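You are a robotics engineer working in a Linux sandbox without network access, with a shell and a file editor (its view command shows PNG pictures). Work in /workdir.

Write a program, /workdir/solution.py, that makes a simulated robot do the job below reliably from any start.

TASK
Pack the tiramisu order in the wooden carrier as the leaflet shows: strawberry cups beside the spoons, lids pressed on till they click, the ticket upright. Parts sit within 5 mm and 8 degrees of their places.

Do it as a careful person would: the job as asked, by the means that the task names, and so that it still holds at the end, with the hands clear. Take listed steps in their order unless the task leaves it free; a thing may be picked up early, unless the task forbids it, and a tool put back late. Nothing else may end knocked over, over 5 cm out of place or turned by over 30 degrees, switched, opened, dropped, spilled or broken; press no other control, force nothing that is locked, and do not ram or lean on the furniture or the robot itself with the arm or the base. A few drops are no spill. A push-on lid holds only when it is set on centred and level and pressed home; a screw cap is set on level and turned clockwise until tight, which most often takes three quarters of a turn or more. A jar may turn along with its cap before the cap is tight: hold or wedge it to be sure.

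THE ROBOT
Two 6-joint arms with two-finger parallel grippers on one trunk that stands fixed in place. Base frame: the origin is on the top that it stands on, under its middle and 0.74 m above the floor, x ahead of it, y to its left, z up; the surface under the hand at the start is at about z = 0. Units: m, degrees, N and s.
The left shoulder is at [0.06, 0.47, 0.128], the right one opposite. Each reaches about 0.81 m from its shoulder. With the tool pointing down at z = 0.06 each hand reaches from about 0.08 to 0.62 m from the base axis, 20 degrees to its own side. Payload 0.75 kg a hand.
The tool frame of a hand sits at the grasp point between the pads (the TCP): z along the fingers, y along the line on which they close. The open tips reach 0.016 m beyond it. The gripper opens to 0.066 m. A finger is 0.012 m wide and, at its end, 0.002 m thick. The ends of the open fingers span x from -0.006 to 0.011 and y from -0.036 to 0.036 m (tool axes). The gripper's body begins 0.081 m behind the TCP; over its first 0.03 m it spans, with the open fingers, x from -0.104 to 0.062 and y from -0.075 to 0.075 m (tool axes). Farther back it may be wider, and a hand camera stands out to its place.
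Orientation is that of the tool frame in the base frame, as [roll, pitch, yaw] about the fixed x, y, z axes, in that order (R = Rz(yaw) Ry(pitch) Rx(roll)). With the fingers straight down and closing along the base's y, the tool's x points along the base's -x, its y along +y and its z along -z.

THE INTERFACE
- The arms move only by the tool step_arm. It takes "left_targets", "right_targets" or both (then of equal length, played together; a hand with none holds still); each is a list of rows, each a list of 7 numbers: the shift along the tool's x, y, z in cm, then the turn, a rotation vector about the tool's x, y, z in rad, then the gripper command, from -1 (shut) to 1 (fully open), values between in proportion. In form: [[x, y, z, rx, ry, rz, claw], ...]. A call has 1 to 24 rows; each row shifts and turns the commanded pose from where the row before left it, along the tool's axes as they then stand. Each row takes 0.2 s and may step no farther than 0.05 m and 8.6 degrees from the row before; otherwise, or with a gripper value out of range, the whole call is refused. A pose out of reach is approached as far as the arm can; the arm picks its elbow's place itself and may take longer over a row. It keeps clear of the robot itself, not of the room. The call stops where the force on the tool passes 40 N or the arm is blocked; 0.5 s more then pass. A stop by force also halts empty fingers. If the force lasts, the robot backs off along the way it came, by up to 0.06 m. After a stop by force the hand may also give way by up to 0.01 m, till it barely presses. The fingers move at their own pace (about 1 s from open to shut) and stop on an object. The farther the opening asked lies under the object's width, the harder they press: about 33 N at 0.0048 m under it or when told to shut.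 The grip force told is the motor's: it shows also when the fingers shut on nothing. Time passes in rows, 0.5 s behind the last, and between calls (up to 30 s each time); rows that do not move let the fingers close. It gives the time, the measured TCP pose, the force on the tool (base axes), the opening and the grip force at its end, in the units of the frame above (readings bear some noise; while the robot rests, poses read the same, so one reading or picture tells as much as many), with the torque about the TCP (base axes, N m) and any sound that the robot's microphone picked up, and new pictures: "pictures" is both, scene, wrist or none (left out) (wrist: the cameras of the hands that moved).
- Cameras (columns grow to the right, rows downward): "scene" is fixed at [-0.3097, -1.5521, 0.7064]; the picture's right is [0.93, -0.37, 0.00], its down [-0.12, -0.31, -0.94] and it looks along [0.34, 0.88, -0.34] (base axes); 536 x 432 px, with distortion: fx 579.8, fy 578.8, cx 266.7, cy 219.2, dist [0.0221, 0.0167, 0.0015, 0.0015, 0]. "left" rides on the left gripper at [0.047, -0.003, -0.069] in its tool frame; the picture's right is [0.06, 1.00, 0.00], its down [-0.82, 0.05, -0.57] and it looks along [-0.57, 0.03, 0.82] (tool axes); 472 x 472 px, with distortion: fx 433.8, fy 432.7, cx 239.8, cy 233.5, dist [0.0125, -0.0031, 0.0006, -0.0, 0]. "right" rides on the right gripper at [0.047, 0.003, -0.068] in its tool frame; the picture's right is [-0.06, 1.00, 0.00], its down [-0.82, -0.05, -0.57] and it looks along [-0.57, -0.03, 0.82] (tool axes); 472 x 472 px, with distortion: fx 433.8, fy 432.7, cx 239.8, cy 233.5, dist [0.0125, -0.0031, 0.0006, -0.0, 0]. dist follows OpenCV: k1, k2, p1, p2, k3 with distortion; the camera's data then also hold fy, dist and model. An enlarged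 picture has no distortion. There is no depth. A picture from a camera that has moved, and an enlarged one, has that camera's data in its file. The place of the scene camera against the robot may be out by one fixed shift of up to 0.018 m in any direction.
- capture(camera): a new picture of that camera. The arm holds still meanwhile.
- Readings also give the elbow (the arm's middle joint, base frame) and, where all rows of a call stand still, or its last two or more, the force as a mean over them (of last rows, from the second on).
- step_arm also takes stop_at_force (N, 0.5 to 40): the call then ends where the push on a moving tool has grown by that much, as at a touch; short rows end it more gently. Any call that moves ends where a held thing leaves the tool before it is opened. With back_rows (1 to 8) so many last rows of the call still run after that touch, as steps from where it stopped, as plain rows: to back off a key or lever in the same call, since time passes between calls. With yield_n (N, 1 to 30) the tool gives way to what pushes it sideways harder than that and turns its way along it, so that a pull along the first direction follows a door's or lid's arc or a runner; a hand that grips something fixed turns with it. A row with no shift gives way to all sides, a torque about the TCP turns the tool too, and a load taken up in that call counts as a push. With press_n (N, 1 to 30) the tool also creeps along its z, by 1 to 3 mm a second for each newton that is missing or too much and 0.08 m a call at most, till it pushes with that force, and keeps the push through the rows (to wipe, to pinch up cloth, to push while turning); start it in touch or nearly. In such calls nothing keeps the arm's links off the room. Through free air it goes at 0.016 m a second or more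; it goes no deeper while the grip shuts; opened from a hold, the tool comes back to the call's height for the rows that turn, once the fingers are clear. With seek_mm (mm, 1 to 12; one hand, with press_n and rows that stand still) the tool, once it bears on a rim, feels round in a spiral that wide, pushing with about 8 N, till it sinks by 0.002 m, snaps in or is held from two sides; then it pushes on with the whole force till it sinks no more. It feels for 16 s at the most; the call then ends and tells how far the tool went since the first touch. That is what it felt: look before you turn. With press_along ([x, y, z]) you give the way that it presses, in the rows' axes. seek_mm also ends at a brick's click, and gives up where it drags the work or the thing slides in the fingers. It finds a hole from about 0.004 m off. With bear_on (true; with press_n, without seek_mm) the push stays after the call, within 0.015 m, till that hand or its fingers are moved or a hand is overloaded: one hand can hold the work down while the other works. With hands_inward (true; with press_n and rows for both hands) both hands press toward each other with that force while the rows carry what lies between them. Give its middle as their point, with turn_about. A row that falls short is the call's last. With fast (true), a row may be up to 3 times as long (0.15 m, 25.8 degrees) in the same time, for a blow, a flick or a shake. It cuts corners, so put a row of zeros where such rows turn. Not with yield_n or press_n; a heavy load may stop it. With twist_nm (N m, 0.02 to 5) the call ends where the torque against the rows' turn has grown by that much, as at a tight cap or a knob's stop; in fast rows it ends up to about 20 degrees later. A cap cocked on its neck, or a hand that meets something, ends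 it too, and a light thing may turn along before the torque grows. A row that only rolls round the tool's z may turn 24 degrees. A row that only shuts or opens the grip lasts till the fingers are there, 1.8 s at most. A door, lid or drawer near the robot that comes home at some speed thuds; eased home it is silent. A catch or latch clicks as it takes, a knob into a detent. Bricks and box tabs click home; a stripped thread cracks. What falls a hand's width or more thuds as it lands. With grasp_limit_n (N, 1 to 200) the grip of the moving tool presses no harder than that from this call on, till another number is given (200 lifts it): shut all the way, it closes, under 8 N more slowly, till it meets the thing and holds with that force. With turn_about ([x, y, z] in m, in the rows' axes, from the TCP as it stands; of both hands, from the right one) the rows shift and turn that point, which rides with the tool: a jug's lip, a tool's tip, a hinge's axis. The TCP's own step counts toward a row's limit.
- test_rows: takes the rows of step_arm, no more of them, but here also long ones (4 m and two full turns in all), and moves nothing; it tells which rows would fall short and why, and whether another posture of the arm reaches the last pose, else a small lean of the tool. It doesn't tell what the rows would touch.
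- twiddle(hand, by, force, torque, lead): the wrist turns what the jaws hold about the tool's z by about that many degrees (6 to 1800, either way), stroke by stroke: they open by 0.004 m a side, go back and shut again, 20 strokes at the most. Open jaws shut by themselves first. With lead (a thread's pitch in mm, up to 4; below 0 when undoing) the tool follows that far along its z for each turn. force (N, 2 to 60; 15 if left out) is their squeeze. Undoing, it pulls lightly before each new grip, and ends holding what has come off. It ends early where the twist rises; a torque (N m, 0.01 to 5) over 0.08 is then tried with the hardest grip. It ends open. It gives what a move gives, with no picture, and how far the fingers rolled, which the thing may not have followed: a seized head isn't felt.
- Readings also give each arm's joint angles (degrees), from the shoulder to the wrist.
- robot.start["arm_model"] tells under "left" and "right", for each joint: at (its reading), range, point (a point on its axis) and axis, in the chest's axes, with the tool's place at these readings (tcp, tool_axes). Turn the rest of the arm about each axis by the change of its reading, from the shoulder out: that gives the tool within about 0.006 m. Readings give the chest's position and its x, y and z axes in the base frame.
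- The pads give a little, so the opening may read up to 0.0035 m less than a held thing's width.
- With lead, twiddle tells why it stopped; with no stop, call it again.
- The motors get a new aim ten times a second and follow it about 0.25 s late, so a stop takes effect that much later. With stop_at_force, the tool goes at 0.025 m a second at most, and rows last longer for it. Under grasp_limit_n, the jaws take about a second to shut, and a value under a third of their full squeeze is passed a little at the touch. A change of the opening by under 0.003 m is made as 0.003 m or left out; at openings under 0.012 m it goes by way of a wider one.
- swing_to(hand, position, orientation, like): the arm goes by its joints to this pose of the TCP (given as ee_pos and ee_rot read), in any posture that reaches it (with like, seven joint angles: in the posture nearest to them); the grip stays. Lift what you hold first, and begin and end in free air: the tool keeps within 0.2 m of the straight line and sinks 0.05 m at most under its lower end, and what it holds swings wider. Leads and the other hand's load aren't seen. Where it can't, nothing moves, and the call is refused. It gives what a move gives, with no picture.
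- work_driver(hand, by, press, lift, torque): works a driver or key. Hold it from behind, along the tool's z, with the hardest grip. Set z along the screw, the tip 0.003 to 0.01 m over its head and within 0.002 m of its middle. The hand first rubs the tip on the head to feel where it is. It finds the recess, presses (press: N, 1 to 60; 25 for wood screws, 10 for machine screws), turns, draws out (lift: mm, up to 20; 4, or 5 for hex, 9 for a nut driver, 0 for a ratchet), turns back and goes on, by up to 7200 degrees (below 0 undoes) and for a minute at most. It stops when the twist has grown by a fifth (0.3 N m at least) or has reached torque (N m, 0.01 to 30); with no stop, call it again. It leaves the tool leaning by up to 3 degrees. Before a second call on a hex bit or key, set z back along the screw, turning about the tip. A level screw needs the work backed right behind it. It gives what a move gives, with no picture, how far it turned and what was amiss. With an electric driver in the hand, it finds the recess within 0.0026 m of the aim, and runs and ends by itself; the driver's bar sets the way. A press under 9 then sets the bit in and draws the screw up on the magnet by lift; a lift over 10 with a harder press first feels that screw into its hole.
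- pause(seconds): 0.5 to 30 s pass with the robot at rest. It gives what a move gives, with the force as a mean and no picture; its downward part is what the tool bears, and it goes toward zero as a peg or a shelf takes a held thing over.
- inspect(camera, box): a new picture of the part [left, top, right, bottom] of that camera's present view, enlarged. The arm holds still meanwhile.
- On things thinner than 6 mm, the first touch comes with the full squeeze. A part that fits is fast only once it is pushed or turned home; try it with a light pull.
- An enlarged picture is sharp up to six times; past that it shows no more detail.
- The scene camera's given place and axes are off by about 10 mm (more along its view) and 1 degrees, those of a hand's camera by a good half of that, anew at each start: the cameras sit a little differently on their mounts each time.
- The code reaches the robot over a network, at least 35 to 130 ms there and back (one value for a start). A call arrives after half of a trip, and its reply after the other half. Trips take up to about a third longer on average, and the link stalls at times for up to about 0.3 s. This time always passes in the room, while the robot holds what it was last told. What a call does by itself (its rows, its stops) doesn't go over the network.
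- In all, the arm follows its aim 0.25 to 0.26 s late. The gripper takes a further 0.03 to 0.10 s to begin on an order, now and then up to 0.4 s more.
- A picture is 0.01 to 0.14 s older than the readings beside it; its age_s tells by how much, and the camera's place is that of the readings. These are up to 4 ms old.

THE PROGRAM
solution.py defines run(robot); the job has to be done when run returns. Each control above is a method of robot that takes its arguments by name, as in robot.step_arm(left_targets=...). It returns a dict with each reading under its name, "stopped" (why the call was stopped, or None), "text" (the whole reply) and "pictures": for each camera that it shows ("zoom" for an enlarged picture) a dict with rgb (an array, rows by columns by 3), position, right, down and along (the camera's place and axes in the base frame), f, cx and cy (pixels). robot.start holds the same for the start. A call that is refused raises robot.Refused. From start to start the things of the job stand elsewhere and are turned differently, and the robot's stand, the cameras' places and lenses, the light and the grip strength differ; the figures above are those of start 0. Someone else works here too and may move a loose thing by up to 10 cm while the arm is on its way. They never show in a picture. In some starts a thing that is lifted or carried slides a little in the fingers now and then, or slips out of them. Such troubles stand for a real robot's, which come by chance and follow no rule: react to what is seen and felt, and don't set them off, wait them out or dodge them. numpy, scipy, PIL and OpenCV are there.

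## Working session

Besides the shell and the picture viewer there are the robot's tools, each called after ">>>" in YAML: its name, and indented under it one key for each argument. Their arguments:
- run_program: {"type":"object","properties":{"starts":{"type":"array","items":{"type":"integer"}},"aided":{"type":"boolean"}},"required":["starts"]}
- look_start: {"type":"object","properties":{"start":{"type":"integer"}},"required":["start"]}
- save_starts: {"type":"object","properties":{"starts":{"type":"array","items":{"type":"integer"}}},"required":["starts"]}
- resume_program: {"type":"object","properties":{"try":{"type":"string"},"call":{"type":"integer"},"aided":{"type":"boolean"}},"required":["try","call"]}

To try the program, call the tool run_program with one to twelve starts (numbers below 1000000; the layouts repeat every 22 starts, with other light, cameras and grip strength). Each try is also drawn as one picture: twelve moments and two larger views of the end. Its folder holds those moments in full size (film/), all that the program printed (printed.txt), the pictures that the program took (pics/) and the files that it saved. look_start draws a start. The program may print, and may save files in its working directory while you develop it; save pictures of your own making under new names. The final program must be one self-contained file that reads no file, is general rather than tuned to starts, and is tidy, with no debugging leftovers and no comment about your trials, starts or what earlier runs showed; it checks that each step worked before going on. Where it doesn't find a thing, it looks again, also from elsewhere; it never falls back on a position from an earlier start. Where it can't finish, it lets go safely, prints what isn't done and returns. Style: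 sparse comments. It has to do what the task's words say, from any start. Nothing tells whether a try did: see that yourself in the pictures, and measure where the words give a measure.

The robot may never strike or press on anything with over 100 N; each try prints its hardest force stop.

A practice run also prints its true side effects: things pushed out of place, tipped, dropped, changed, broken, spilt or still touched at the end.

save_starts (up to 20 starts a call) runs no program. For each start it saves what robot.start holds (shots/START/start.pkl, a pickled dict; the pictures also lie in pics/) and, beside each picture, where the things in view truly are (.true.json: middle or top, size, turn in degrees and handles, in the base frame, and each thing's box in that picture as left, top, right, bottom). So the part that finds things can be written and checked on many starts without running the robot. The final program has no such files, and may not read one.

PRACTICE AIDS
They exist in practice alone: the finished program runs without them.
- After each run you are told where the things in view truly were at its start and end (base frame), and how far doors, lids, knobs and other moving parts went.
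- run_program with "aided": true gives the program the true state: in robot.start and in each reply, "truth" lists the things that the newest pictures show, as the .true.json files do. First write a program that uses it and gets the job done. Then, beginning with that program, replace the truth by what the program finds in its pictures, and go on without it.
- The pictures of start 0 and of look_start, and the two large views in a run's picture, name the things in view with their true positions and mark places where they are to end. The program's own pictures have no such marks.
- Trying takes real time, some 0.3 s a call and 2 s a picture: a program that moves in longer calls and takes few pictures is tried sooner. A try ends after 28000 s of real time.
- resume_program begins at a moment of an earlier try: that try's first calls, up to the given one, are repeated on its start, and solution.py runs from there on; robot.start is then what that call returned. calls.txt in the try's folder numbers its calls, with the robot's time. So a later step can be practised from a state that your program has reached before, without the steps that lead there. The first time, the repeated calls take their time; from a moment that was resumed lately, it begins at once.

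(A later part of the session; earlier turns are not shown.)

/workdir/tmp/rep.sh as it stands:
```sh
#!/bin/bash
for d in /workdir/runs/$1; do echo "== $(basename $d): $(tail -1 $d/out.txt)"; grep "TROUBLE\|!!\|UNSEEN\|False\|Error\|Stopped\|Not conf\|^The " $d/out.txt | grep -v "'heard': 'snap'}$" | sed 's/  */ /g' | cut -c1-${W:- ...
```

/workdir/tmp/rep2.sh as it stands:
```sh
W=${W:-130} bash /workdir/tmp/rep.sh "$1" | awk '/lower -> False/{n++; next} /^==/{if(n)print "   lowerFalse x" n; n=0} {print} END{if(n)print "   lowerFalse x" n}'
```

>>> run_program:
  starts: [153,102,300,301,302,303,304,305,306,307,308,309]

```text
start 153: the program ran to its end; ended at 1367 s after 863 calls; force stops 0; side effects: none; picture: runs/054_start153/film.png
truly, at the start (base frame, m): wooden dessert carrier middle [0.312, 0.084, 0.02], turned -97.0 degrees; ice pack middle [0.395, 0.571, 0.012], turned 103.0 degrees; card pot holder middle [0.296, 0.334, 0.029], turned -80.0 degrees; coffee tiramisu cup middle [0.201, -0.091, 0.03], turned -168.0 degrees; strawberry tiramisu cup middle [0.116, -0.112, 0.03], turned 80.0 degrees; coffee tiramisu cup middle [0.364, -0.118, 0.03], turned 170.0 degrees; strawberry tiramisu cup middle [0.233, -0.166, 0.03], turned -6.0 degrees; wooden dessert spoon middle [0.503, 0.465, 0.053], turned -90.0 degrees; wooden dessert spoon middle [0.503, 0.425, 0.053], turned -90.0 degrees; wooden dessert spoon middle [0.497, 0.385, 0.053], turned -90.0 degrees; wooden dessert spoon middle [0.503, 0.345, 0.053], turned -90.0 degrees; order ticket middle [0.502, 0.265, 0.049], turned -90.0 degrees; domed lid middle [0.11, -0.291, 0.008], turned 53.0 degrees; domed lid middle [0.366, -0.305, 0.008], turned 140.0 degrees; domed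 lid middle [0.465, -0.096, 0.008], turned -46.0 degrees; domed lid middle [0.425, -0.215, 0.008], turned -85.0 degrees
truly, at the end (base frame, m): wooden dessert carrier middle [0.312, 0.084, 0.02], turned -97.0 degrees; card pot holder middle [0.306, 0.096, 0.06], turned 83.0 degrees; coffee tiramisu cup middle [0.358, 0.132, 0.035], turned -120.0 degrees; strawberry tiramisu cup middle [0.349, 0.05, 0.035], turned 148.0 degrees; coffee tiramisu cup middle [0.263, 0.141, 0.035], turned -108.0 degrees; strawberry tiramisu cup middle [0.254, 0.061, 0.035], turned -26.0 degrees; wooden dessert spoon middle [0.315, -0.017, 0.055], turned -97.0 degrees; wooden dessert spoon middle [0.275, -0.012, 0.055], turned -97.0 degrees; wooden dessert spoon middle [0.237, -0.006, 0.055], turned -97.0 degrees; order ticket middle [0.409, 0.082, 0.063], turned -97.0 degrees; domed lid middle [0.254, 0.061, 0.066], turned 150.0 degrees; domed lid middle [0.349, 0.05, 0.066], turned 24.0 degrees; domed lid middle [0.358, 0.132, 0.066], turned -150.0 degrees; bread tray middle [0.255, -0.81, 0.015], turned -90.0 degrees

start 102: the program ran to its end; ended at 1317 s after 833 calls; force stops 0; side effects: none; picture: runs/054_start102/film.png
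truly, at the start (base frame, m): wooden dessert carrier middle [0.369, 0.067, 0.02], turned -94.0 degrees; ice pack middle [0.2, 0.587, 0.012], turned -66.0 degrees; card pot holder middle [0.314, 0.359, 0.029], turned 30.0 degrees; coffee tiramisu cup middle [0.201, -0.055, 0.03], turned 109.0 degrees; strawberry tiramisu cup middle [0.129, -0.186, 0.03], turned -99.0 degrees; coffee tiramisu cup middle [0.388, -0.126, 0.03], turned -2.0 degrees; strawberry tiramisu cup middle [0.204, -0.227, 0.03], turned -86.0 degrees; wooden dessert spoon middle [0.502, 0.465, 0.053], turned -90.0 degrees; wooden dessert spoon middle [0.502, 0.425, 0.053], turned -90.0 degrees; wooden dessert spoon middle [0.497, 0.385, 0.053], turned -90.0 degrees; wooden dessert spoon middle [0.502, 0.345, 0.053], turned -90.0 degrees; order ticket middle [0.501, 0.265, 0.049], turned -90.0 degrees; domed lid middle [0.195, -0.386, 0.008], turned -170.0 degrees; domed lid middle [0.388, -0.363, 0.008], turned -94.0 degrees; domed lid middle [0.46, -0.115, 0.008], turned -87.0 degrees; domed lid middle [0.414, -0.213, 0.008], turned 13.0 degrees
truly, at the end (base frame, m): wooden dessert carrier middle [0.369, 0.067, 0.02], turned -94.0 degrees; ice pack middle [0.365, 0.078, 0.017], turned 86.0 degrees; card pot holder middle [0.363, 0.078, 0.06], turned -94.0 degrees; coffee tiramisu cup middle [0.413, 0.117, 0.035], turned 179.0 degrees; strawberry tiramisu cup middle [0.407, 0.032, 0.035], turned -90.0 degrees; coffee tiramisu cup middle [0.318, 0.125, 0.035], turned -37.0 degrees; strawberry tiramisu cup middle [0.313, 0.039, 0.035], turned -106.0 degrees; wooden dessert spoon middle [0.337, -0.032, 0.055], turned -94.0 degrees; wooden dessert spoon middle [0.297, -0.029, 0.055], turned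 -94.0 degrees; wooden dessert spoon middle [0.378, -0.033, 0.055], turned -94.0 degrees; wooden dessert spoon middle [0.416, -0.038, 0.055], turned -94.0 degrees; order ticket middle [0.466, 0.07, 0.063], turned -94.0 degrees; domed lid middle [0.407, 0.032, 0.066], turned 82.0 degrees; domed lid middle [0.318, 0.125, 0.066], turned -98.0 degrees; domed lid middle [0.313, 0.039, 0.066], turned -93.0 degrees; domed lid middle [0.413, 0.117, 0.066], turned -35.0 degrees

start 300: the program ran to its end; ended at 1379 s after 896 calls; force stops 0; side effects: none; picture: runs/054_start300/film.png
truly, at the start (base frame, m): wooden dessert carrier middle [0.369, 0.067, 0.02], turned -94.0 degrees; card pot holder middle [0.314, 0.359, 0.029], turned 30.0 degrees; coffee tiramisu cup middle [0.201, -0.055, 0.03], turned 109.0 degrees; strawberry tiramisu cup middle [0.129, -0.186, 0.03], turned -99.0 degrees; coffee tiramisu cup middle [0.388, -0.126, 0.03], turned -2.0 degrees; strawberry tiramisu cup middle [0.204, -0.227, 0.03], turned -86.0 degrees; wooden dessert spoon middle [0.502, 0.465, 0.053], turned -90.0 degrees; wooden dessert spoon middle [0.502, 0.425, 0.053], turned -90.0 degrees; wooden dessert spoon middle [0.497, 0.385, 0.053], turned -90.0 degrees; wooden dessert spoon middle [0.502, 0.345, 0.053], turned -90.0 degrees; order ticket middle [0.501, 0.265, 0.049], turned -90.0 degrees; domed lid middle [0.195, -0.386, 0.008], turned -170.0 degrees; domed lid middle [0.388, -0.363, 0.008], turned -94.0 degrees; domed lid middle [0.46, -0.115, 0.008], turned -87.0 degrees; domed lid middle [0.414, -0.213, 0.008], turned 13.0 degrees; leaflet middle [0.622, -0.064, 0.133], turned -91.0 degrees
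truly, at the end (base frame, m): wooden dessert carrier middle [0.371, 0.101, 0.02], turned -94.0 degrees; card pot holder middle [0.365, 0.112, 0.06], turned -94.0 degrees; coffee tiramisu cup middle [0.415, 0.149, 0.035], turned 164.0 degrees; strawberry tiramisu cup middle [0.41, 0.068, 0.035], turned -29.0 degrees; coffee tiramisu cup middle [0.322, 0.157, 0.035], turned 39.0 degrees; strawberry tiramisu cup middle [0.313, 0.075, 0.035], turned -105.0 degrees; wooden dessert spoon middle [0.338, 0.003, 0.055], turned -94.0 degrees; wooden dessert spoon middle [0.298, 0.007, 0.055], turned -94.0 degrees; order ticket middle [0.464, 0.104, 0.062], turned -94.0 degrees; domed lid middle [0.415, 0.149, 0.066], turned -115.0 degrees; domed lid middle [0.322, 0.157, 0.066], turned -114.0 degrees; domed lid middle [0.41, 0.068, 0.066], turned -61.0 degrees; domed lid middle [0.313, 0.075, 0.066], turned 25.0 degrees

start 301: the program ran to its end; ended at 1251 s after 817 calls; force stops 0; side effects: none; picture: runs/054_start301/film.png
truly, at the start (base frame, m): wooden dessert carrier middle [0.377, 0.056, 0.02], turned 79.0 degrees; ice pack middle [0.415, 0.505, 0.012], turned 118.0 degrees; card pot holder middle [0.306, 0.306, 0.029], turned -97.0 degrees; coffee tiramisu cup middle [0.203, -0.065, 0.03], turned -59.0 degrees; strawberry tiramisu cup middle [0.184, -0.16, 0.03], turned -98.0 degrees; coffee tiramisu cup middle [0.334, -0.137, 0.03], turned -26.0 degrees; strawberry tiramisu cup middle [0.341, -0.237, 0.03], turned 51.0 degrees; wooden dessert spoon middle [0.503, 0.465, 0.053], turned -90.0 degrees; wooden dessert spoon middle [0.503, 0.425, 0.053], turned -90.0 degrees; wooden dessert spoon middle [0.497, 0.385, 0.053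], turned -90.0 degrees; wooden dessert spoon middle [0.503, 0.345, 0.053], turned -90.0 degrees; order ticket middle [0.502, 0.265, 0.049], turned -90.0 degrees; domed lid middle [0.173, -0.31, 0.008], turned 5.0 degrees; domed lid middle [0.391, -0.391, 0.008], turned 150.0 degrees; domed lid middle [0.455, -0.132, 0.008], turned 76.0 degrees; domed lid middle [0.461, -0.257, 0.008], turned -62.0 degrees
truly, at the end (base frame, m): wooden dessert carrier middle [0.377, 0.056, 0.02], turned 79.0 degrees; ice pack middle [0.383, 0.046, 0.017], turned 80.0 degrees; card pot holder middle [0.382, 0.047, 0.06], turned -101.0 degrees; coffee tiramisu cup middle [0.326, 0.014, 0.035], turned -130.0 degrees; strawberry tiramisu cup middle [0.438, 0.079, 0.035], turned -18.0 degrees; strawberry tiramisu cup middle [0.342, 0.097, 0.035], turned -137.0 degrees; wooden dessert spoon middle [0.346, 0.164, 0.055], turned -101.0 degrees; wooden dessert spoon middle [0.385, 0.157, 0.055], turned -100.0 degrees; wooden dessert spoon middle [0.421, 0.15, 0.055], turned -100.0 degrees; wooden dessert spoon middle [0.463, 0.143, 0.055], turned -100.0 degrees; order ticket middle [0.283, 0.063, 0.063], turned 80.0 degrees; domed lid middle [0.422, -0.002, 0.066], turned -126.0 degrees; domed lid middle [0.326, 0.014, 0.066], turned 169.0 degrees; domed lid middle [0.342, 0.097, 0.066], turned 79.0 degrees; domed lid middle [0.438, 0.079, 0.066], turned -116.0 degrees; bread tray middle [0.255, -0.81, 0.015], turned -90.0 degrees

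start 302: the program ran to its end; ended at 1162 s after 813 calls; force stops 0; side effects: none; picture: runs/054_start302/film.png
truly, at the start (base frame, m): wooden dessert carrier middle [0.306, 0.12, 0.02], turned -81.0 degrees; ice pack middle [0.25, 0.564, 0.012], turned 126.0 degrees; card pot holder middle [0.29, 0.369, 0.029], turned -166.0 degrees; coffee tiramisu cup middle [0.141, -0.01, 0.03], turned 167.0 degrees; strawberry tiramisu cup middle [0.055, -0.123, 0.03], turned 65.0 degrees; coffee tiramisu cup middle [0.302, -0.097, 0.03], turned 9.0 degrees; strawberry tiramisu cup middle [0.164, -0.218, 0.03], turned 68.0 degrees; wooden dessert spoon middle [0.452, 0.465, 0.053], turned -90.0 degrees; wooden dessert spoon middle [0.452, 0.425, 0.053], turned -90.0 degrees; wooden dessert spoon middle [0.447, 0.385, 0.053], turned -90.0 degrees; wooden dessert spoon middle [0.452, 0.345, 0.053], turned -90.0 degrees; order ticket middle [0.451, 0.265, 0.049], turned -90.0 degrees; domed lid middle [0.035, -0.271, 0.008], turned 99.0 degrees; domed lid middle [0.305, -0.266, 0.008], turned 82.0 degrees; domed lid middle [0.421, -0.197, 0.008], turned -13.0 degrees; domed lid middle [0.423, -0.306, 0.008], turned 115.0 degrees
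truly, at the end (base frame, m): wooden dessert carrier middle [0.306, 0.121, 0.02], turned -81.0 degrees; card pot holder middle [0.297, 0.129, 0.06], turned 99.0 degrees; coffee tiramisu cup middle [0.337, 0.178, 0.035], turned -108.0 degrees; strawberry tiramisu cup middle [0.353, 0.096, 0.035], turned -151.0 degrees; coffee tiramisu cup middle [0.244, 0.164, 0.035], turned 18.0 degrees; strawberry tiramisu cup middle [0.256, 0.082, 0.035], turned 63.0 degrees; wooden dessert spoon middle [0.376, 0.029, 0.055], turned -81.0 degrees; wooden dessert spoon middle [0.337, 0.025, 0.055], turned -82.0 degrees; wooden dessert spoon middle [0.293, 0.016, 0.055], turned -81.0 degrees; wooden dessert spoon middle [0.252, 0.01, 0.055], turned -81.0 degrees; order ticket middle [0.396, 0.145, 0.062], turned -81.0 degrees; domed lid middle [0.353, 0.096, 0.066], turned -72.0 degrees; domed lid middle [0.244, 0.164, 0.066], turned 76.0 degrees; domed lid middle [0.337, 0.178, 0.066], turned -63.0 degrees; domed lid middle [0.256, 0.082, 0.066], turned 154.0 degrees; bread tray middle [0.205, -0.81, 0.015], turned -90.0 degrees

start 303: the program ran to its end; ended at 1437 s after 926 calls; force stops 0; side effects: none; picture: runs/054_start303/film.png
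truly, at the start (base frame, m): wooden dessert carrier middle [0.411, -0.024, 0.02], turned -94.0 degrees; ice pack middle [0.255, 0.421, 0.012], turned 89.0 degrees; card pot holder middle [0.227, 0.228, 0.029], turned -176.0 degrees; coffee tiramisu cup middle [0.224, -0.178, 0.03], turned 129.0 degrees; strawberry tiramisu cup middle [0.242, -0.302, 0.03], turned 100.0 degrees; coffee tiramisu cup middle [0.362, -0.227, 0.03], turned 48.0 degrees; strawberry tiramisu cup middle [0.338, -0.334, 0.03], turned 41.0 degrees; wooden dessert spoon middle [0.502, 0.365, 0.053], turned -90.0 degrees; wooden dessert spoon middle [0.502, 0.325, 0.053], turned -90.0 degrees; wooden dessert spoon middle [0.497, 0.285, 0.053], turned -90.0 degrees; wooden dessert spoon middle [0.503, 0.245, 0.053], turned -90.0 degrees; order ticket middle [0.502, 0.165, 0.049], turned -90.0 degrees; domed lid middle [0.155, -0.271, 0.008], turned -99.0 degrees; domed lid middle [0.209, -0.432, 0.008], turned -71.0 degrees; domed lid middle [0.449, -0.216, 0.008], turned -107.0 degrees; domed lid middle [0.434, -0.369, 0.008], turned -124.0 degrees
truly, at the end (base frame, m): wooden dessert carrier middle [0.412, -0.025, 0.02], turned -94.0 degrees; card pot holder middle [0.405, -0.015, 0.06], turned 85.0 degrees; strawberry tiramisu cup middle [0.45, -0.061, 0.035], turned 66.0 degrees; coffee tiramisu cup middle [0.455, 0.023, 0.035], turned 14.0 degrees; strawberry tiramisu cup middle [0.354, -0.053, 0.035], turned 36.0 degrees; wooden dessert spoon middle [0.341, -0.119, 0.055], turned -93.0 degrees; wooden dessert spoon middle [0.38, -0.123, 0.055], turned -94.0 degrees; wooden dessert spoon middle [0.42, -0.126, 0.055], turned -94.0 degrees; wooden dessert spoon middle [0.46, -0.128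, 0.055], turned -94.0 degrees; order ticket middle [0.509, -0.021, 0.063], turned -94.0 degrees; domed lid middle [0.455, 0.023, 0.066], turned 33.0 degrees; domed lid middle [0.363, 0.031, 0.066], turned 90.0 degrees; domed lid middle [0.354, -0.053, 0.066], turned -96.0 degrees; domed lid middle [0.45, -0.061, 0.066], turned -113.0 degrees

start 304: the program ran to its end; ended at 1180 s after 777 calls; force stops 0; side effects: none; picture: runs/054_start304/film.png
truly, at the start (base frame, m): wooden dessert carrier middle [0.313, -0.028, 0.02], turned -88.0 degrees; ice pack middle [0.299, 0.442, 0.012], turned -137.0 degrees; card pot holder middle [0.152, 0.224, 0.029], turned -21.0 degrees; coffee tiramisu cup middle [0.243, -0.256, 0.03], turned 180.0 degrees; strawberry tiramisu cup middle [0.093, -0.324, 0.03], turned 66.0 degrees; coffee tiramisu cup middle [0.356, -0.21, 0.03], turned 179.0 degrees; strawberry tiramisu cup middle [0.34, -0.283, 0.03], turned 15.0 degrees; wooden dessert spoon middle [0.503, 0.365, 0.053], turned -90.0 degrees; wooden dessert spoon middle [0.503, 0.325, 0.053], turned -90.0 degrees; wooden dessert spoon middle [0.497, 0.285, 0.053], turned -90.0 degrees; wooden dessert spoon middle [0.503, 0.245, 0.053], turned -90.0 degrees; order ticket middle [0.502, 0.165, 0.049], turned -90.0 degrees; domed lid middle [0.236, -0.452, 0.008], turned -157.0 degrees; domed lid middle [0.435, -0.506, 0.008], turned 39.0 degrees; domed lid middle [0.458, -0.249, 0.008], turned -89.0 degrees; domed lid middle [0.411, -0.378, 0.008], turned 59.0 degrees
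truly, at the end (base frame, m): wooden dessert carrier middle [0.313, -0.027, 0.02], turned -88.0 degrees; card pot holder middle [0.305, -0.016, 0.06], turned -88.0 degrees; coffee tiramisu cup middle [0.352, 0.029, 0.035], turned 168.0 degrees; strawberry tiramisu cup middle [0.258, -0.061, 0.035], turned 23.0 degrees; coffee tiramisu cup middle [0.255, 0.025, 0.035], turned 138.0 degrees; strawberry tiramisu cup middle [0.356, -0.057, 0.035], turned 3.0 degrees; wooden dessert spoon middle [0.252, -0.13, 0.055], turned -88.0 degrees; wooden dessert spoon middle [0.373, -0.124, 0.055], turned -88.0 degrees; wooden dessert spoon middle [0.293, -0.127, 0.055], turned -88.0 degrees; wooden dessert spoon middle [0.333, -0.125, 0.055], turned -88.0 degrees; order ticket middle [0.406, -0.014, 0.063], turned -88.0 degrees; domed lid middle [0.255, 0.025, 0.066], turned -108.0 degrees; domed lid middle [0.258, -0.061, 0.066], turned -71.0 degrees; domed lid middle [0.356, -0.057, 0.066], turned 77.0 degrees

start 305: the program did not end by itself; ended at 92 s after 47 calls; force stops 0; side effects: none; picture: runs/054_start305/film.png
truly, at the start (base frame, m): wooden dessert carrier middle [0.335, 0.094, 0.02], turned -117.0 degrees; ice pack middle [0.293, 0.548, 0.012], turned -177.0 degrees; card pot holder middle [0.259, 0.366, 0.029], turned 170.0 degrees; coffee tiramisu cup middle [0.149, -0.147, 0.03], turned -90.0 degrees; strawberry tiramisu cup middle [0.204, -0.294, 0.03], turned -164.0 degrees; coffee tiramisu cup middle [0.264, -0.107, 0.03], turned -36.0 degrees; strawberry tiramisu cup middle [0.294, -0.215, 0.03], turned 21.0 degrees; wooden dessert spoon middle [0.503, 0.465, 0.053], turned -90.0 degrees; wooden dessert spoon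 middle [0.503, 0.425, 0.053], turned -90.0 degrees; wooden dessert spoon middle [0.497, 0.385, 0.053], turned -90.0 degrees; wooden dessert spoon middle [0.503, 0.345, 0.053], turned -90.0 degrees; order ticket middle [0.502, 0.265, 0.049], turned -90.0 degrees; domed lid middle [0.198, -0.433, 0.008], turned -91.0 degrees; domed lid middle [0.421, -0.415, 0.008], turned 5.0 degrees; domed lid middle [0.474, -0.147, 0.008], turned 50.0 degrees; domed lid middle [0.567, -0.292, 0.008], turned -51.0 degrees
truly, at the end (base frame, m): wooden dessert carrier middle [0.335, 0.094, 0.02], turned -117.0 degrees; ice pack middle [0.293, 0.548, 0.012], turned -177.0 degrees; card pot holder middle [0.259, 0.366, 0.029], turned 170.0 degrees; coffee tiramisu cup middle [0.149, -0.147, 0.03], turned -90.0 degrees; strawberry tiramisu cup middle [0.204, -0.294, 0.03], turned -164.0 degrees; coffee tiramisu cup middle [0.264, -0.107, 0.03], turned -36.0 degrees; strawberry tiramisu cup middle [0.294, -0.215, 0.03], turned 21.0 degrees; wooden dessert spoon middle [0.503, 0.465, 0.053], turned -90.0 degrees; wooden dessert spoon middle [0.503, 0.425, 0.053], turned -90.0 degrees; wooden dessert spoon middle [0.497, 0.385, 0.053], turned -90.0 degrees; wooden dessert spoon middle [0.503, 0.345, 0.053], turned -90.0 degrees; order ticket middle [0.502, 0.265, 0.049], turned -90.0 degrees; domed lid middle [0.198, -0.433, 0.008], turned -91.0 degrees; domed lid middle [0.421, -0.415, 0.008], turned 5.0 degrees; domed lid middle [0.474, -0.147, 0.008], turned 50.0 degrees; domed lid middle [0.567, -0.292, 0.008], turned -51.0 degrees

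start 306: the program ran to its end; ended at 1182 s after 740 calls; force stops 0; side effects: none; picture: runs/054_start306/film.png
truly, at the start (base frame, m): wooden dessert carrier middle [0.26, -0.026, 0.02], turned -93.0 degrees; ice pack middle [0.262, 0.482, 0.012], turned -151.0 degrees; card pot holder middle [0.262, 0.243, 0.029], turned -116.0 degrees; coffee tiramisu cup middle [0.043, -0.136, 0.03], turned -123.0 degrees; strawberry tiramisu cup middle [0.145, -0.294, 0.03], turned -60.0 degrees; coffee tiramisu cup middle [0.312, -0.194, 0.03], turned -12.0 degrees; strawberry tiramisu cup middle [0.19, -0.201, 0.03], turned 121.0 degrees; wooden dessert spoon middle [0.452, 0.415, 0.053], turned -90.0 degrees; wooden dessert spoon middle [0.452, 0.375, 0.053], turned -90.0 degrees; wooden dessert spoon middle [0.447, 0.335, 0.053], turned -90.0 degrees; wooden dessert spoon middle [0.453, 0.295, 0.053], turned -90.0 degrees; order ticket middle [0.452, 0.215, 0.049], turned -90.0 degrees; domed lid middle [0.274, -0.341, 0.008], turned -175.0 degrees; domed lid middle [0.38, -0.454, 0.008], turned 85.0 degrees; domed lid middle [0.401, -0.243, 0.008], turned -128.0 degrees; domed lid middle [0.49, -0.372, 0.008], turned -79.0 degrees
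truly, at the end (base frame, m): wooden dessert carrier middle [0.26, -0.025, 0.02], turned -93.0 degrees; ice pack middle [0.255, -0.015, 0.017], turned 87.0 degrees; card pot holder middle [0.253, -0.014, 0.06], turned -93.0 degrees; coffee tiramisu cup middle [0.209, 0.03, 0.035], turned -141.0 degrees; strawberry tiramisu cup middle [0.204, -0.055, 0.035], turned -106.0 degrees; coffee tiramisu cup middle [0.302, 0.026, 0.035], turned -14.0 degrees; strawberry tiramisu cup middle [0.3, -0.06, 0.035], turned 74.0 degrees; wooden dessert spoon middle [0.191, -0.123, 0.055], turned -93.0 degrees; wooden dessert spoon middle [0.231, -0.124, 0.055], turned -93.0 degrees; wooden dessert spoon middle [0.27, -0.127, 0.055], turned -92.0 degrees; wooden dessert spoon middle [0.311, -0.127, 0.055], turned -93.0 degrees; order ticket middle [0.356, -0.019, 0.063], turned -92.0 degrees; domed lid middle [0.3, -0.06, 0.066], turned -178.0 degrees; domed lid middle [0.302, 0.026, 0.066], turned 127.0 degrees; domed lid middle [0.209, 0.03, 0.066], turned -40.0 degrees; domed lid middle [0.204, -0.055, 0.066], turned -51.0 degrees

start 307: the program ran to its end; ended at 1293 s after 793 calls; force stops 0; side effects: none; picture: runs/054_start307/film.png
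truly, at the start (base frame, m): wooden dessert carrier middle [0.312, 0.084, 0.02], turned -97.0 degrees; ice pack middle [0.395, 0.571, 0.012], turned 103.0 degrees; card pot holder middle [0.296, 0.334, 0.029], turned -80.0 degrees; coffee tiramisu cup middle [0.201, -0.091, 0.03], turned -168.0 degrees; strawberry tiramisu cup middle [0.116, -0.112, 0.03], turned 80.0 degrees; coffee tiramisu cup middle [0.364, -0.118, 0.03], turned 170.0 degrees; strawberry tiramisu cup middle [0.233, -0.166, 0.03], turned -6.0 degrees; wooden dessert spoon middle [0.503, 0.465, 0.053], turned -90.0 degrees; wooden dessert spoon middle [0.503, 0.425, 0.053], turned -90.0 degrees; wooden dessert spoon middle [0.497, 0.385, 0.053], turned -90.0 degrees; wooden dessert spoon middle [0.503, 0.345, 0.053], turned -90.0 degrees; order ticket middle [0.502, 0.265, 0.049], turned -90.0 degrees; domed lid middle [0.11, -0.291, 0.008], turned 53.0 degrees; domed lid middle [0.366, -0.305, 0.008], turned 140.0 degrees; domed lid middle [0.465, -0.096, 0.008], turned -46.0 degrees; domed lid middle [0.425, -0.215, 0.008], turned -85.0 degrees
truly, at the end (base frame, m): wooden dessert carrier middle [0.312, 0.084, 0.02], turned -97.0 degrees; card pot holder middle [0.306, 0.095, 0.06], turned -97.0 degrees; coffee tiramisu cup middle [0.36, 0.13, 0.035], turned -119.0 degrees; strawberry tiramisu cup middle [0.348, 0.049, 0.035], turned 148.0 degrees; coffee tiramisu cup middle [0.264, 0.142, 0.035], turned -154.0 degrees; strawberry tiramisu cup middle [0.253, 0.061, 0.035], turned -26.0 degrees; wooden dessert spoon middle [0.354, -0.022, 0.055], turned -97.0 degrees; wooden dessert spoon middle [0.311, -0.017, 0.055], turned -97.0 degrees; wooden dessert spoon middle [0.272, -0.012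, 0.055], turned -97.0 degrees; wooden dessert spoon middle [0.236, -0.006, 0.055], turned -97.0 degrees; order ticket middle [0.408, 0.083, 0.063], turned -97.0 degrees; domed lid middle [0.264, 0.142, 0.066], turned -149.0 degrees; domed lid middle [0.253, 0.061, 0.066], turned 149.0 degrees; domed lid middle [0.348, 0.049, 0.066], turned 24.0 degrees; domed lid middle [0.36, 0.13, 0.066], turned -150.0 degrees; bread tray middle [0.255, -0.81, 0.015], turned -90.0 degrees

start 308: the program ran to its end; ended at 1286 s after 823 calls; force stops 0; side effects: none; picture: runs/054_start308/film.png
truly, at the start (base frame, m): wooden dessert carrier middle [0.331, 0.049, 0.02], turned -90.0 degrees; ice pack middle [0.249, 0.537, 0.012], turned -105.0 degrees; card pot holder middle [0.279, 0.31, 0.029], turned 170.0 degrees; coffee tiramisu cup middle [0.163, -0.015, 0.03], turned 14.0 degrees; strawberry tiramisu cup middle [0.238, -0.121, 0.03], turned 66.0 degrees; coffee tiramisu cup middle [0.345, -0.115, 0.03], turned -39.0 degrees; strawberry tiramisu cup middle [0.335, -0.212, 0.03], turned -148.0 degrees; wooden dessert spoon middle [0.502, 0.465, 0.053], turned -90.0 degrees; wooden dessert spoon middle [0.502, 0.425, 0.053], turned -90.0 degrees; wooden dessert spoon middle [0.497, 0.385, 0.053], turned -90.0 degrees; wooden dessert spoon middle [0.502, 0.345, 0.053], turned -90.0 degrees; order ticket middle [0.501, 0.265, 0.049], turned -90.0 degrees; domed lid middle [0.193, -0.303, 0.008], turned 133.0 degrees; domed lid middle [0.433, -0.426, 0.008], turned -30.0 degrees; domed lid middle [0.444, -0.147, 0.008], turned -82.0 degrees; domed lid middle [0.469, -0.259, 0.008], turned -108.0 degrees
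truly, at the end (base frame, m): wooden dessert carrier middle [0.331, 0.049, 0.02], turned -90.0 degrees; ice pack middle [0.324, 0.058, 0.017], turned -90.0 degrees; card pot holder middle [0.324, 0.06, 0.06], turned 91.0 degrees; coffee tiramisu cup middle [0.371, 0.103, 0.035], turned 74.0 degrees; strawberry tiramisu cup middle [0.275, 0.016, 0.035], turned 37.0 degrees; coffee tiramisu cup middle [0.276, 0.102, 0.035], turned -53.0 degrees; strawberry tiramisu cup middle [0.373, 0.017, 0.035], turned 168.0 degrees; wooden dessert spoon middle [0.306, -0.051, 0.055], turned -89.0 degrees; wooden dessert spoon middle [0.267, -0.052, 0.055], turned -90.0 degrees; wooden dessert spoon middle [0.346, -0.052, 0.055], turned -90.0 degrees; wooden dessert spoon middle [0.387, -0.051, 0.055], turned -89.0 degrees; order ticket middle [0.428, 0.061, 0.062], turned -90.0 degrees; domed lid middle [0.276, 0.102, 0.066], turned -62.0 degrees; domed lid middle [0.371, 0.103, 0.066], turned -60.0 degrees; domed lid middle [0.275, 0.016, 0.066], turned -86.0 degrees; domed lid middle [0.373, 0.017, 0.066], turned -121.0 degrees

start 309: the program ran to its end; ended at 1337 s after 850 calls; force stops 0; side effects: none; picture: runs/054_start309/film.png
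truly, at the start (base frame, m): wooden dessert carrier middle [0.36, 0.069, 0.02], turned -175.0 degrees; ice pack middle [0.267, 0.539, 0.012], turned -97.0 degrees; card pot holder middle [0.27, 0.315, 0.029], turned -103.0 degrees; coffee tiramisu cup middle [0.14, -0.035, 0.03], turned -154.0 degrees; strawberry tiramisu cup middle [0.187, -0.237, 0.03], turned 122.0 degrees; coffee tiramisu cup middle [0.331, -0.115, 0.03], turned 14.0 degrees; strawberry tiramisu cup middle [0.304, -0.22, 0.03], turned 91.0 degrees; wooden dessert spoon middle [0.502, 0.465, 0.053], turned -90.0 degrees; wooden dessert spoon middle [0.502, 0.425, 0.053], turned -90.0 degrees; wooden dessert spoon middle [0.497, 0.385, 0.053], turned -90.0 degrees; wooden dessert spoon middle [0.502, 0.345, 0.053], turned -90.0 degrees; order ticket middle [0.501, 0.265, 0.049], turned -90.0 degrees; domed lid middle [0.24, -0.373, 0.008], turned 111.0 degrees; domed lid middle [0.367, -0.368, 0.008], turned 106.0 degrees; domed lid middle [0.447, -0.129, 0.008], turned 115.0 degrees; domed lid middle [0.422, -0.229, 0.008], turned -13.0 degrees
truly, at the end (base frame, m): wooden dessert carrier middle [0.36, 0.069, 0.02], turned -175.0 degrees; ice pack middle [0.369, 0.077, 0.017], turned -175.0 degrees; card pot holder middle [0.371, 0.078, 0.06], turned 5.0 degrees; coffee tiramisu cup middle [0.417, 0.033, 0.035], turned -105.0 degrees; strawberry tiramisu cup middle [0.324, 0.123, 0.035], turned 125.0 degrees; strawberry tiramisu cup middle [0.332, 0.028, 0.035], turned 110.0 degrees; wooden dessert spoon middle [0.266, 0.005, 0.055], turned -175.0 degrees; wooden dessert spoon middle [0.262, 0.045, 0.055], turned -175.0 degrees; wooden dessert spoon middle [0.258, 0.089, 0.055], turned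 -175.0 degrees; wooden dessert spoon middle [0.255, 0.129, 0.055], turned -175.0 degrees; order ticket middle [0.378, -0.026, 0.063], turned -175.0 degrees; domed lid middle [0.332, 0.028, 0.066], turned 146.0 degrees; domed lid middle [0.324, 0.123, 0.066], turned -164.0 degrees; domed lid middle [0.417, 0.033, 0.066], turned -28.0 degrees; bread tray middle [0.255, -0.81, 0.015], turned -90.0 degrees
```

```bash
cd /workdir; ls -la runs/054_start305; cat runs/054_start305/printed.txt | tail -20; echo ---; cat runs/054_start305/out.txt | tail; echo ---; tail -12 runs/054_start305/calls.txt | cut -c1-200
```

```text
total 1008
drwxr-xr-x   4 agent agent   4096 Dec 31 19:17 .
drwxr-xr-x 194 agent agent   4096 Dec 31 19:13 ..
-rw-r--r--   1 agent agent    857 Jan  1  1970 calls.txt
drwxr-xr-x   2 agent agent   4096 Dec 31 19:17 film
-rw-r--r--   1 agent agent 907447 Jan  1  1970 film.png
-rw-r--r--   1 agent agent     19 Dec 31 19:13 out.txt
drwxr-xr-x   2 agent agent   4096 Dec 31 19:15 pics
-rw-r--r--   1 agent agent      0 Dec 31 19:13 printed.txt
-rw-r--r--   1 agent agent  96555 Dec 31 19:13 solution.py
---
   0     0 survey 
---
36 66.8 s step_arm
37 70.2 s step_arm
38 70.3 s capture
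39 75.1 s step_arm
40 75.2 s capture
41 78.8 s step_arm
42 78.9 s capture
43 83.5 s step_arm
44 83.6 s capture
45 87.8 s step_arm
46 87.9 s capture
47 91.5 s step_arm
```

```bash
cd /workdir; bash tmp/rep2.sh '054*' 2>&1 | cut -c1-170 | head -90; for d in runs/054*; do echo $d $(cat $d/printed.txt | wc -c) $(tail -1 $d/out.txt); done
```

```text
== 054_start102:  833  1317 end, real 1724 s
   lowerFalse x3
== 054_start153:  863  1367 end, real 1713 s
 111 208 pick TROUBLE the pot holder isn't where it was
 314 538 track TROUBLE the carrier isn't where it was
 314 538 place TROUBLE the carrier isn't where it was
   lowerFalse x1
== 054_start300:  896  1379 end, real 1805 s
   lowerFalse x6
== 054_start301:  817  1251 end, real 1658 s
   lowerFalse x2
== 054_start302:  813  1162 end, real 1402 s
   lowerFalse x2
== 054_start303:  926  1437 end, real 1832 s
   lowerFalse x1
== 054_start304:  777  1180 end, real 1556 s
   lowerFalse x1
== 054_start305:    0     0 survey 
== 054_start306:  740  1182 end, real 1505 s
== 054_start307:  793  1293 end, real 1640 s
   lowerFalse x1
== 054_start308:  823  1286 end, real 1674 s
 64 117 !! step_arm stopped in row 7 (left hand): the held thing left the tool; the commanded pose is now the measured one {}
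 64 117 pick TROUBLE the ice pack slipped out of the fingers
 466 734 pick TROUBLE the lid isn't where it was
   lowerFalse x1
== 054_start309:  850  1336 end, real 1764 s
   lowerFalse x3
runs/054_start102 0 833 1317 end, real 1724 s
runs/054_start153 0 863 1367 end, real 1713 s
runs/054_start300 0 896 1379 end, real 1805 s
runs/054_start301 0 817 1251 end, real 1658 s
runs/054_start302 0 813 1162 end, real 1402 s
runs/054_start303 0 926 1437 end, real 1832 s
runs/054_start304 0 777 1180 end, real 1556 s
runs/054_start305 0 0 0 survey
runs/054_start306 0 740 1182 end, real 1505 s
runs/054_start307 0 793 1293 end, real 1640 s
runs/054_start308 0 823 1286 end, real 1674 s
runs/054_start309 0 850 1336 end, real 1764 s
```

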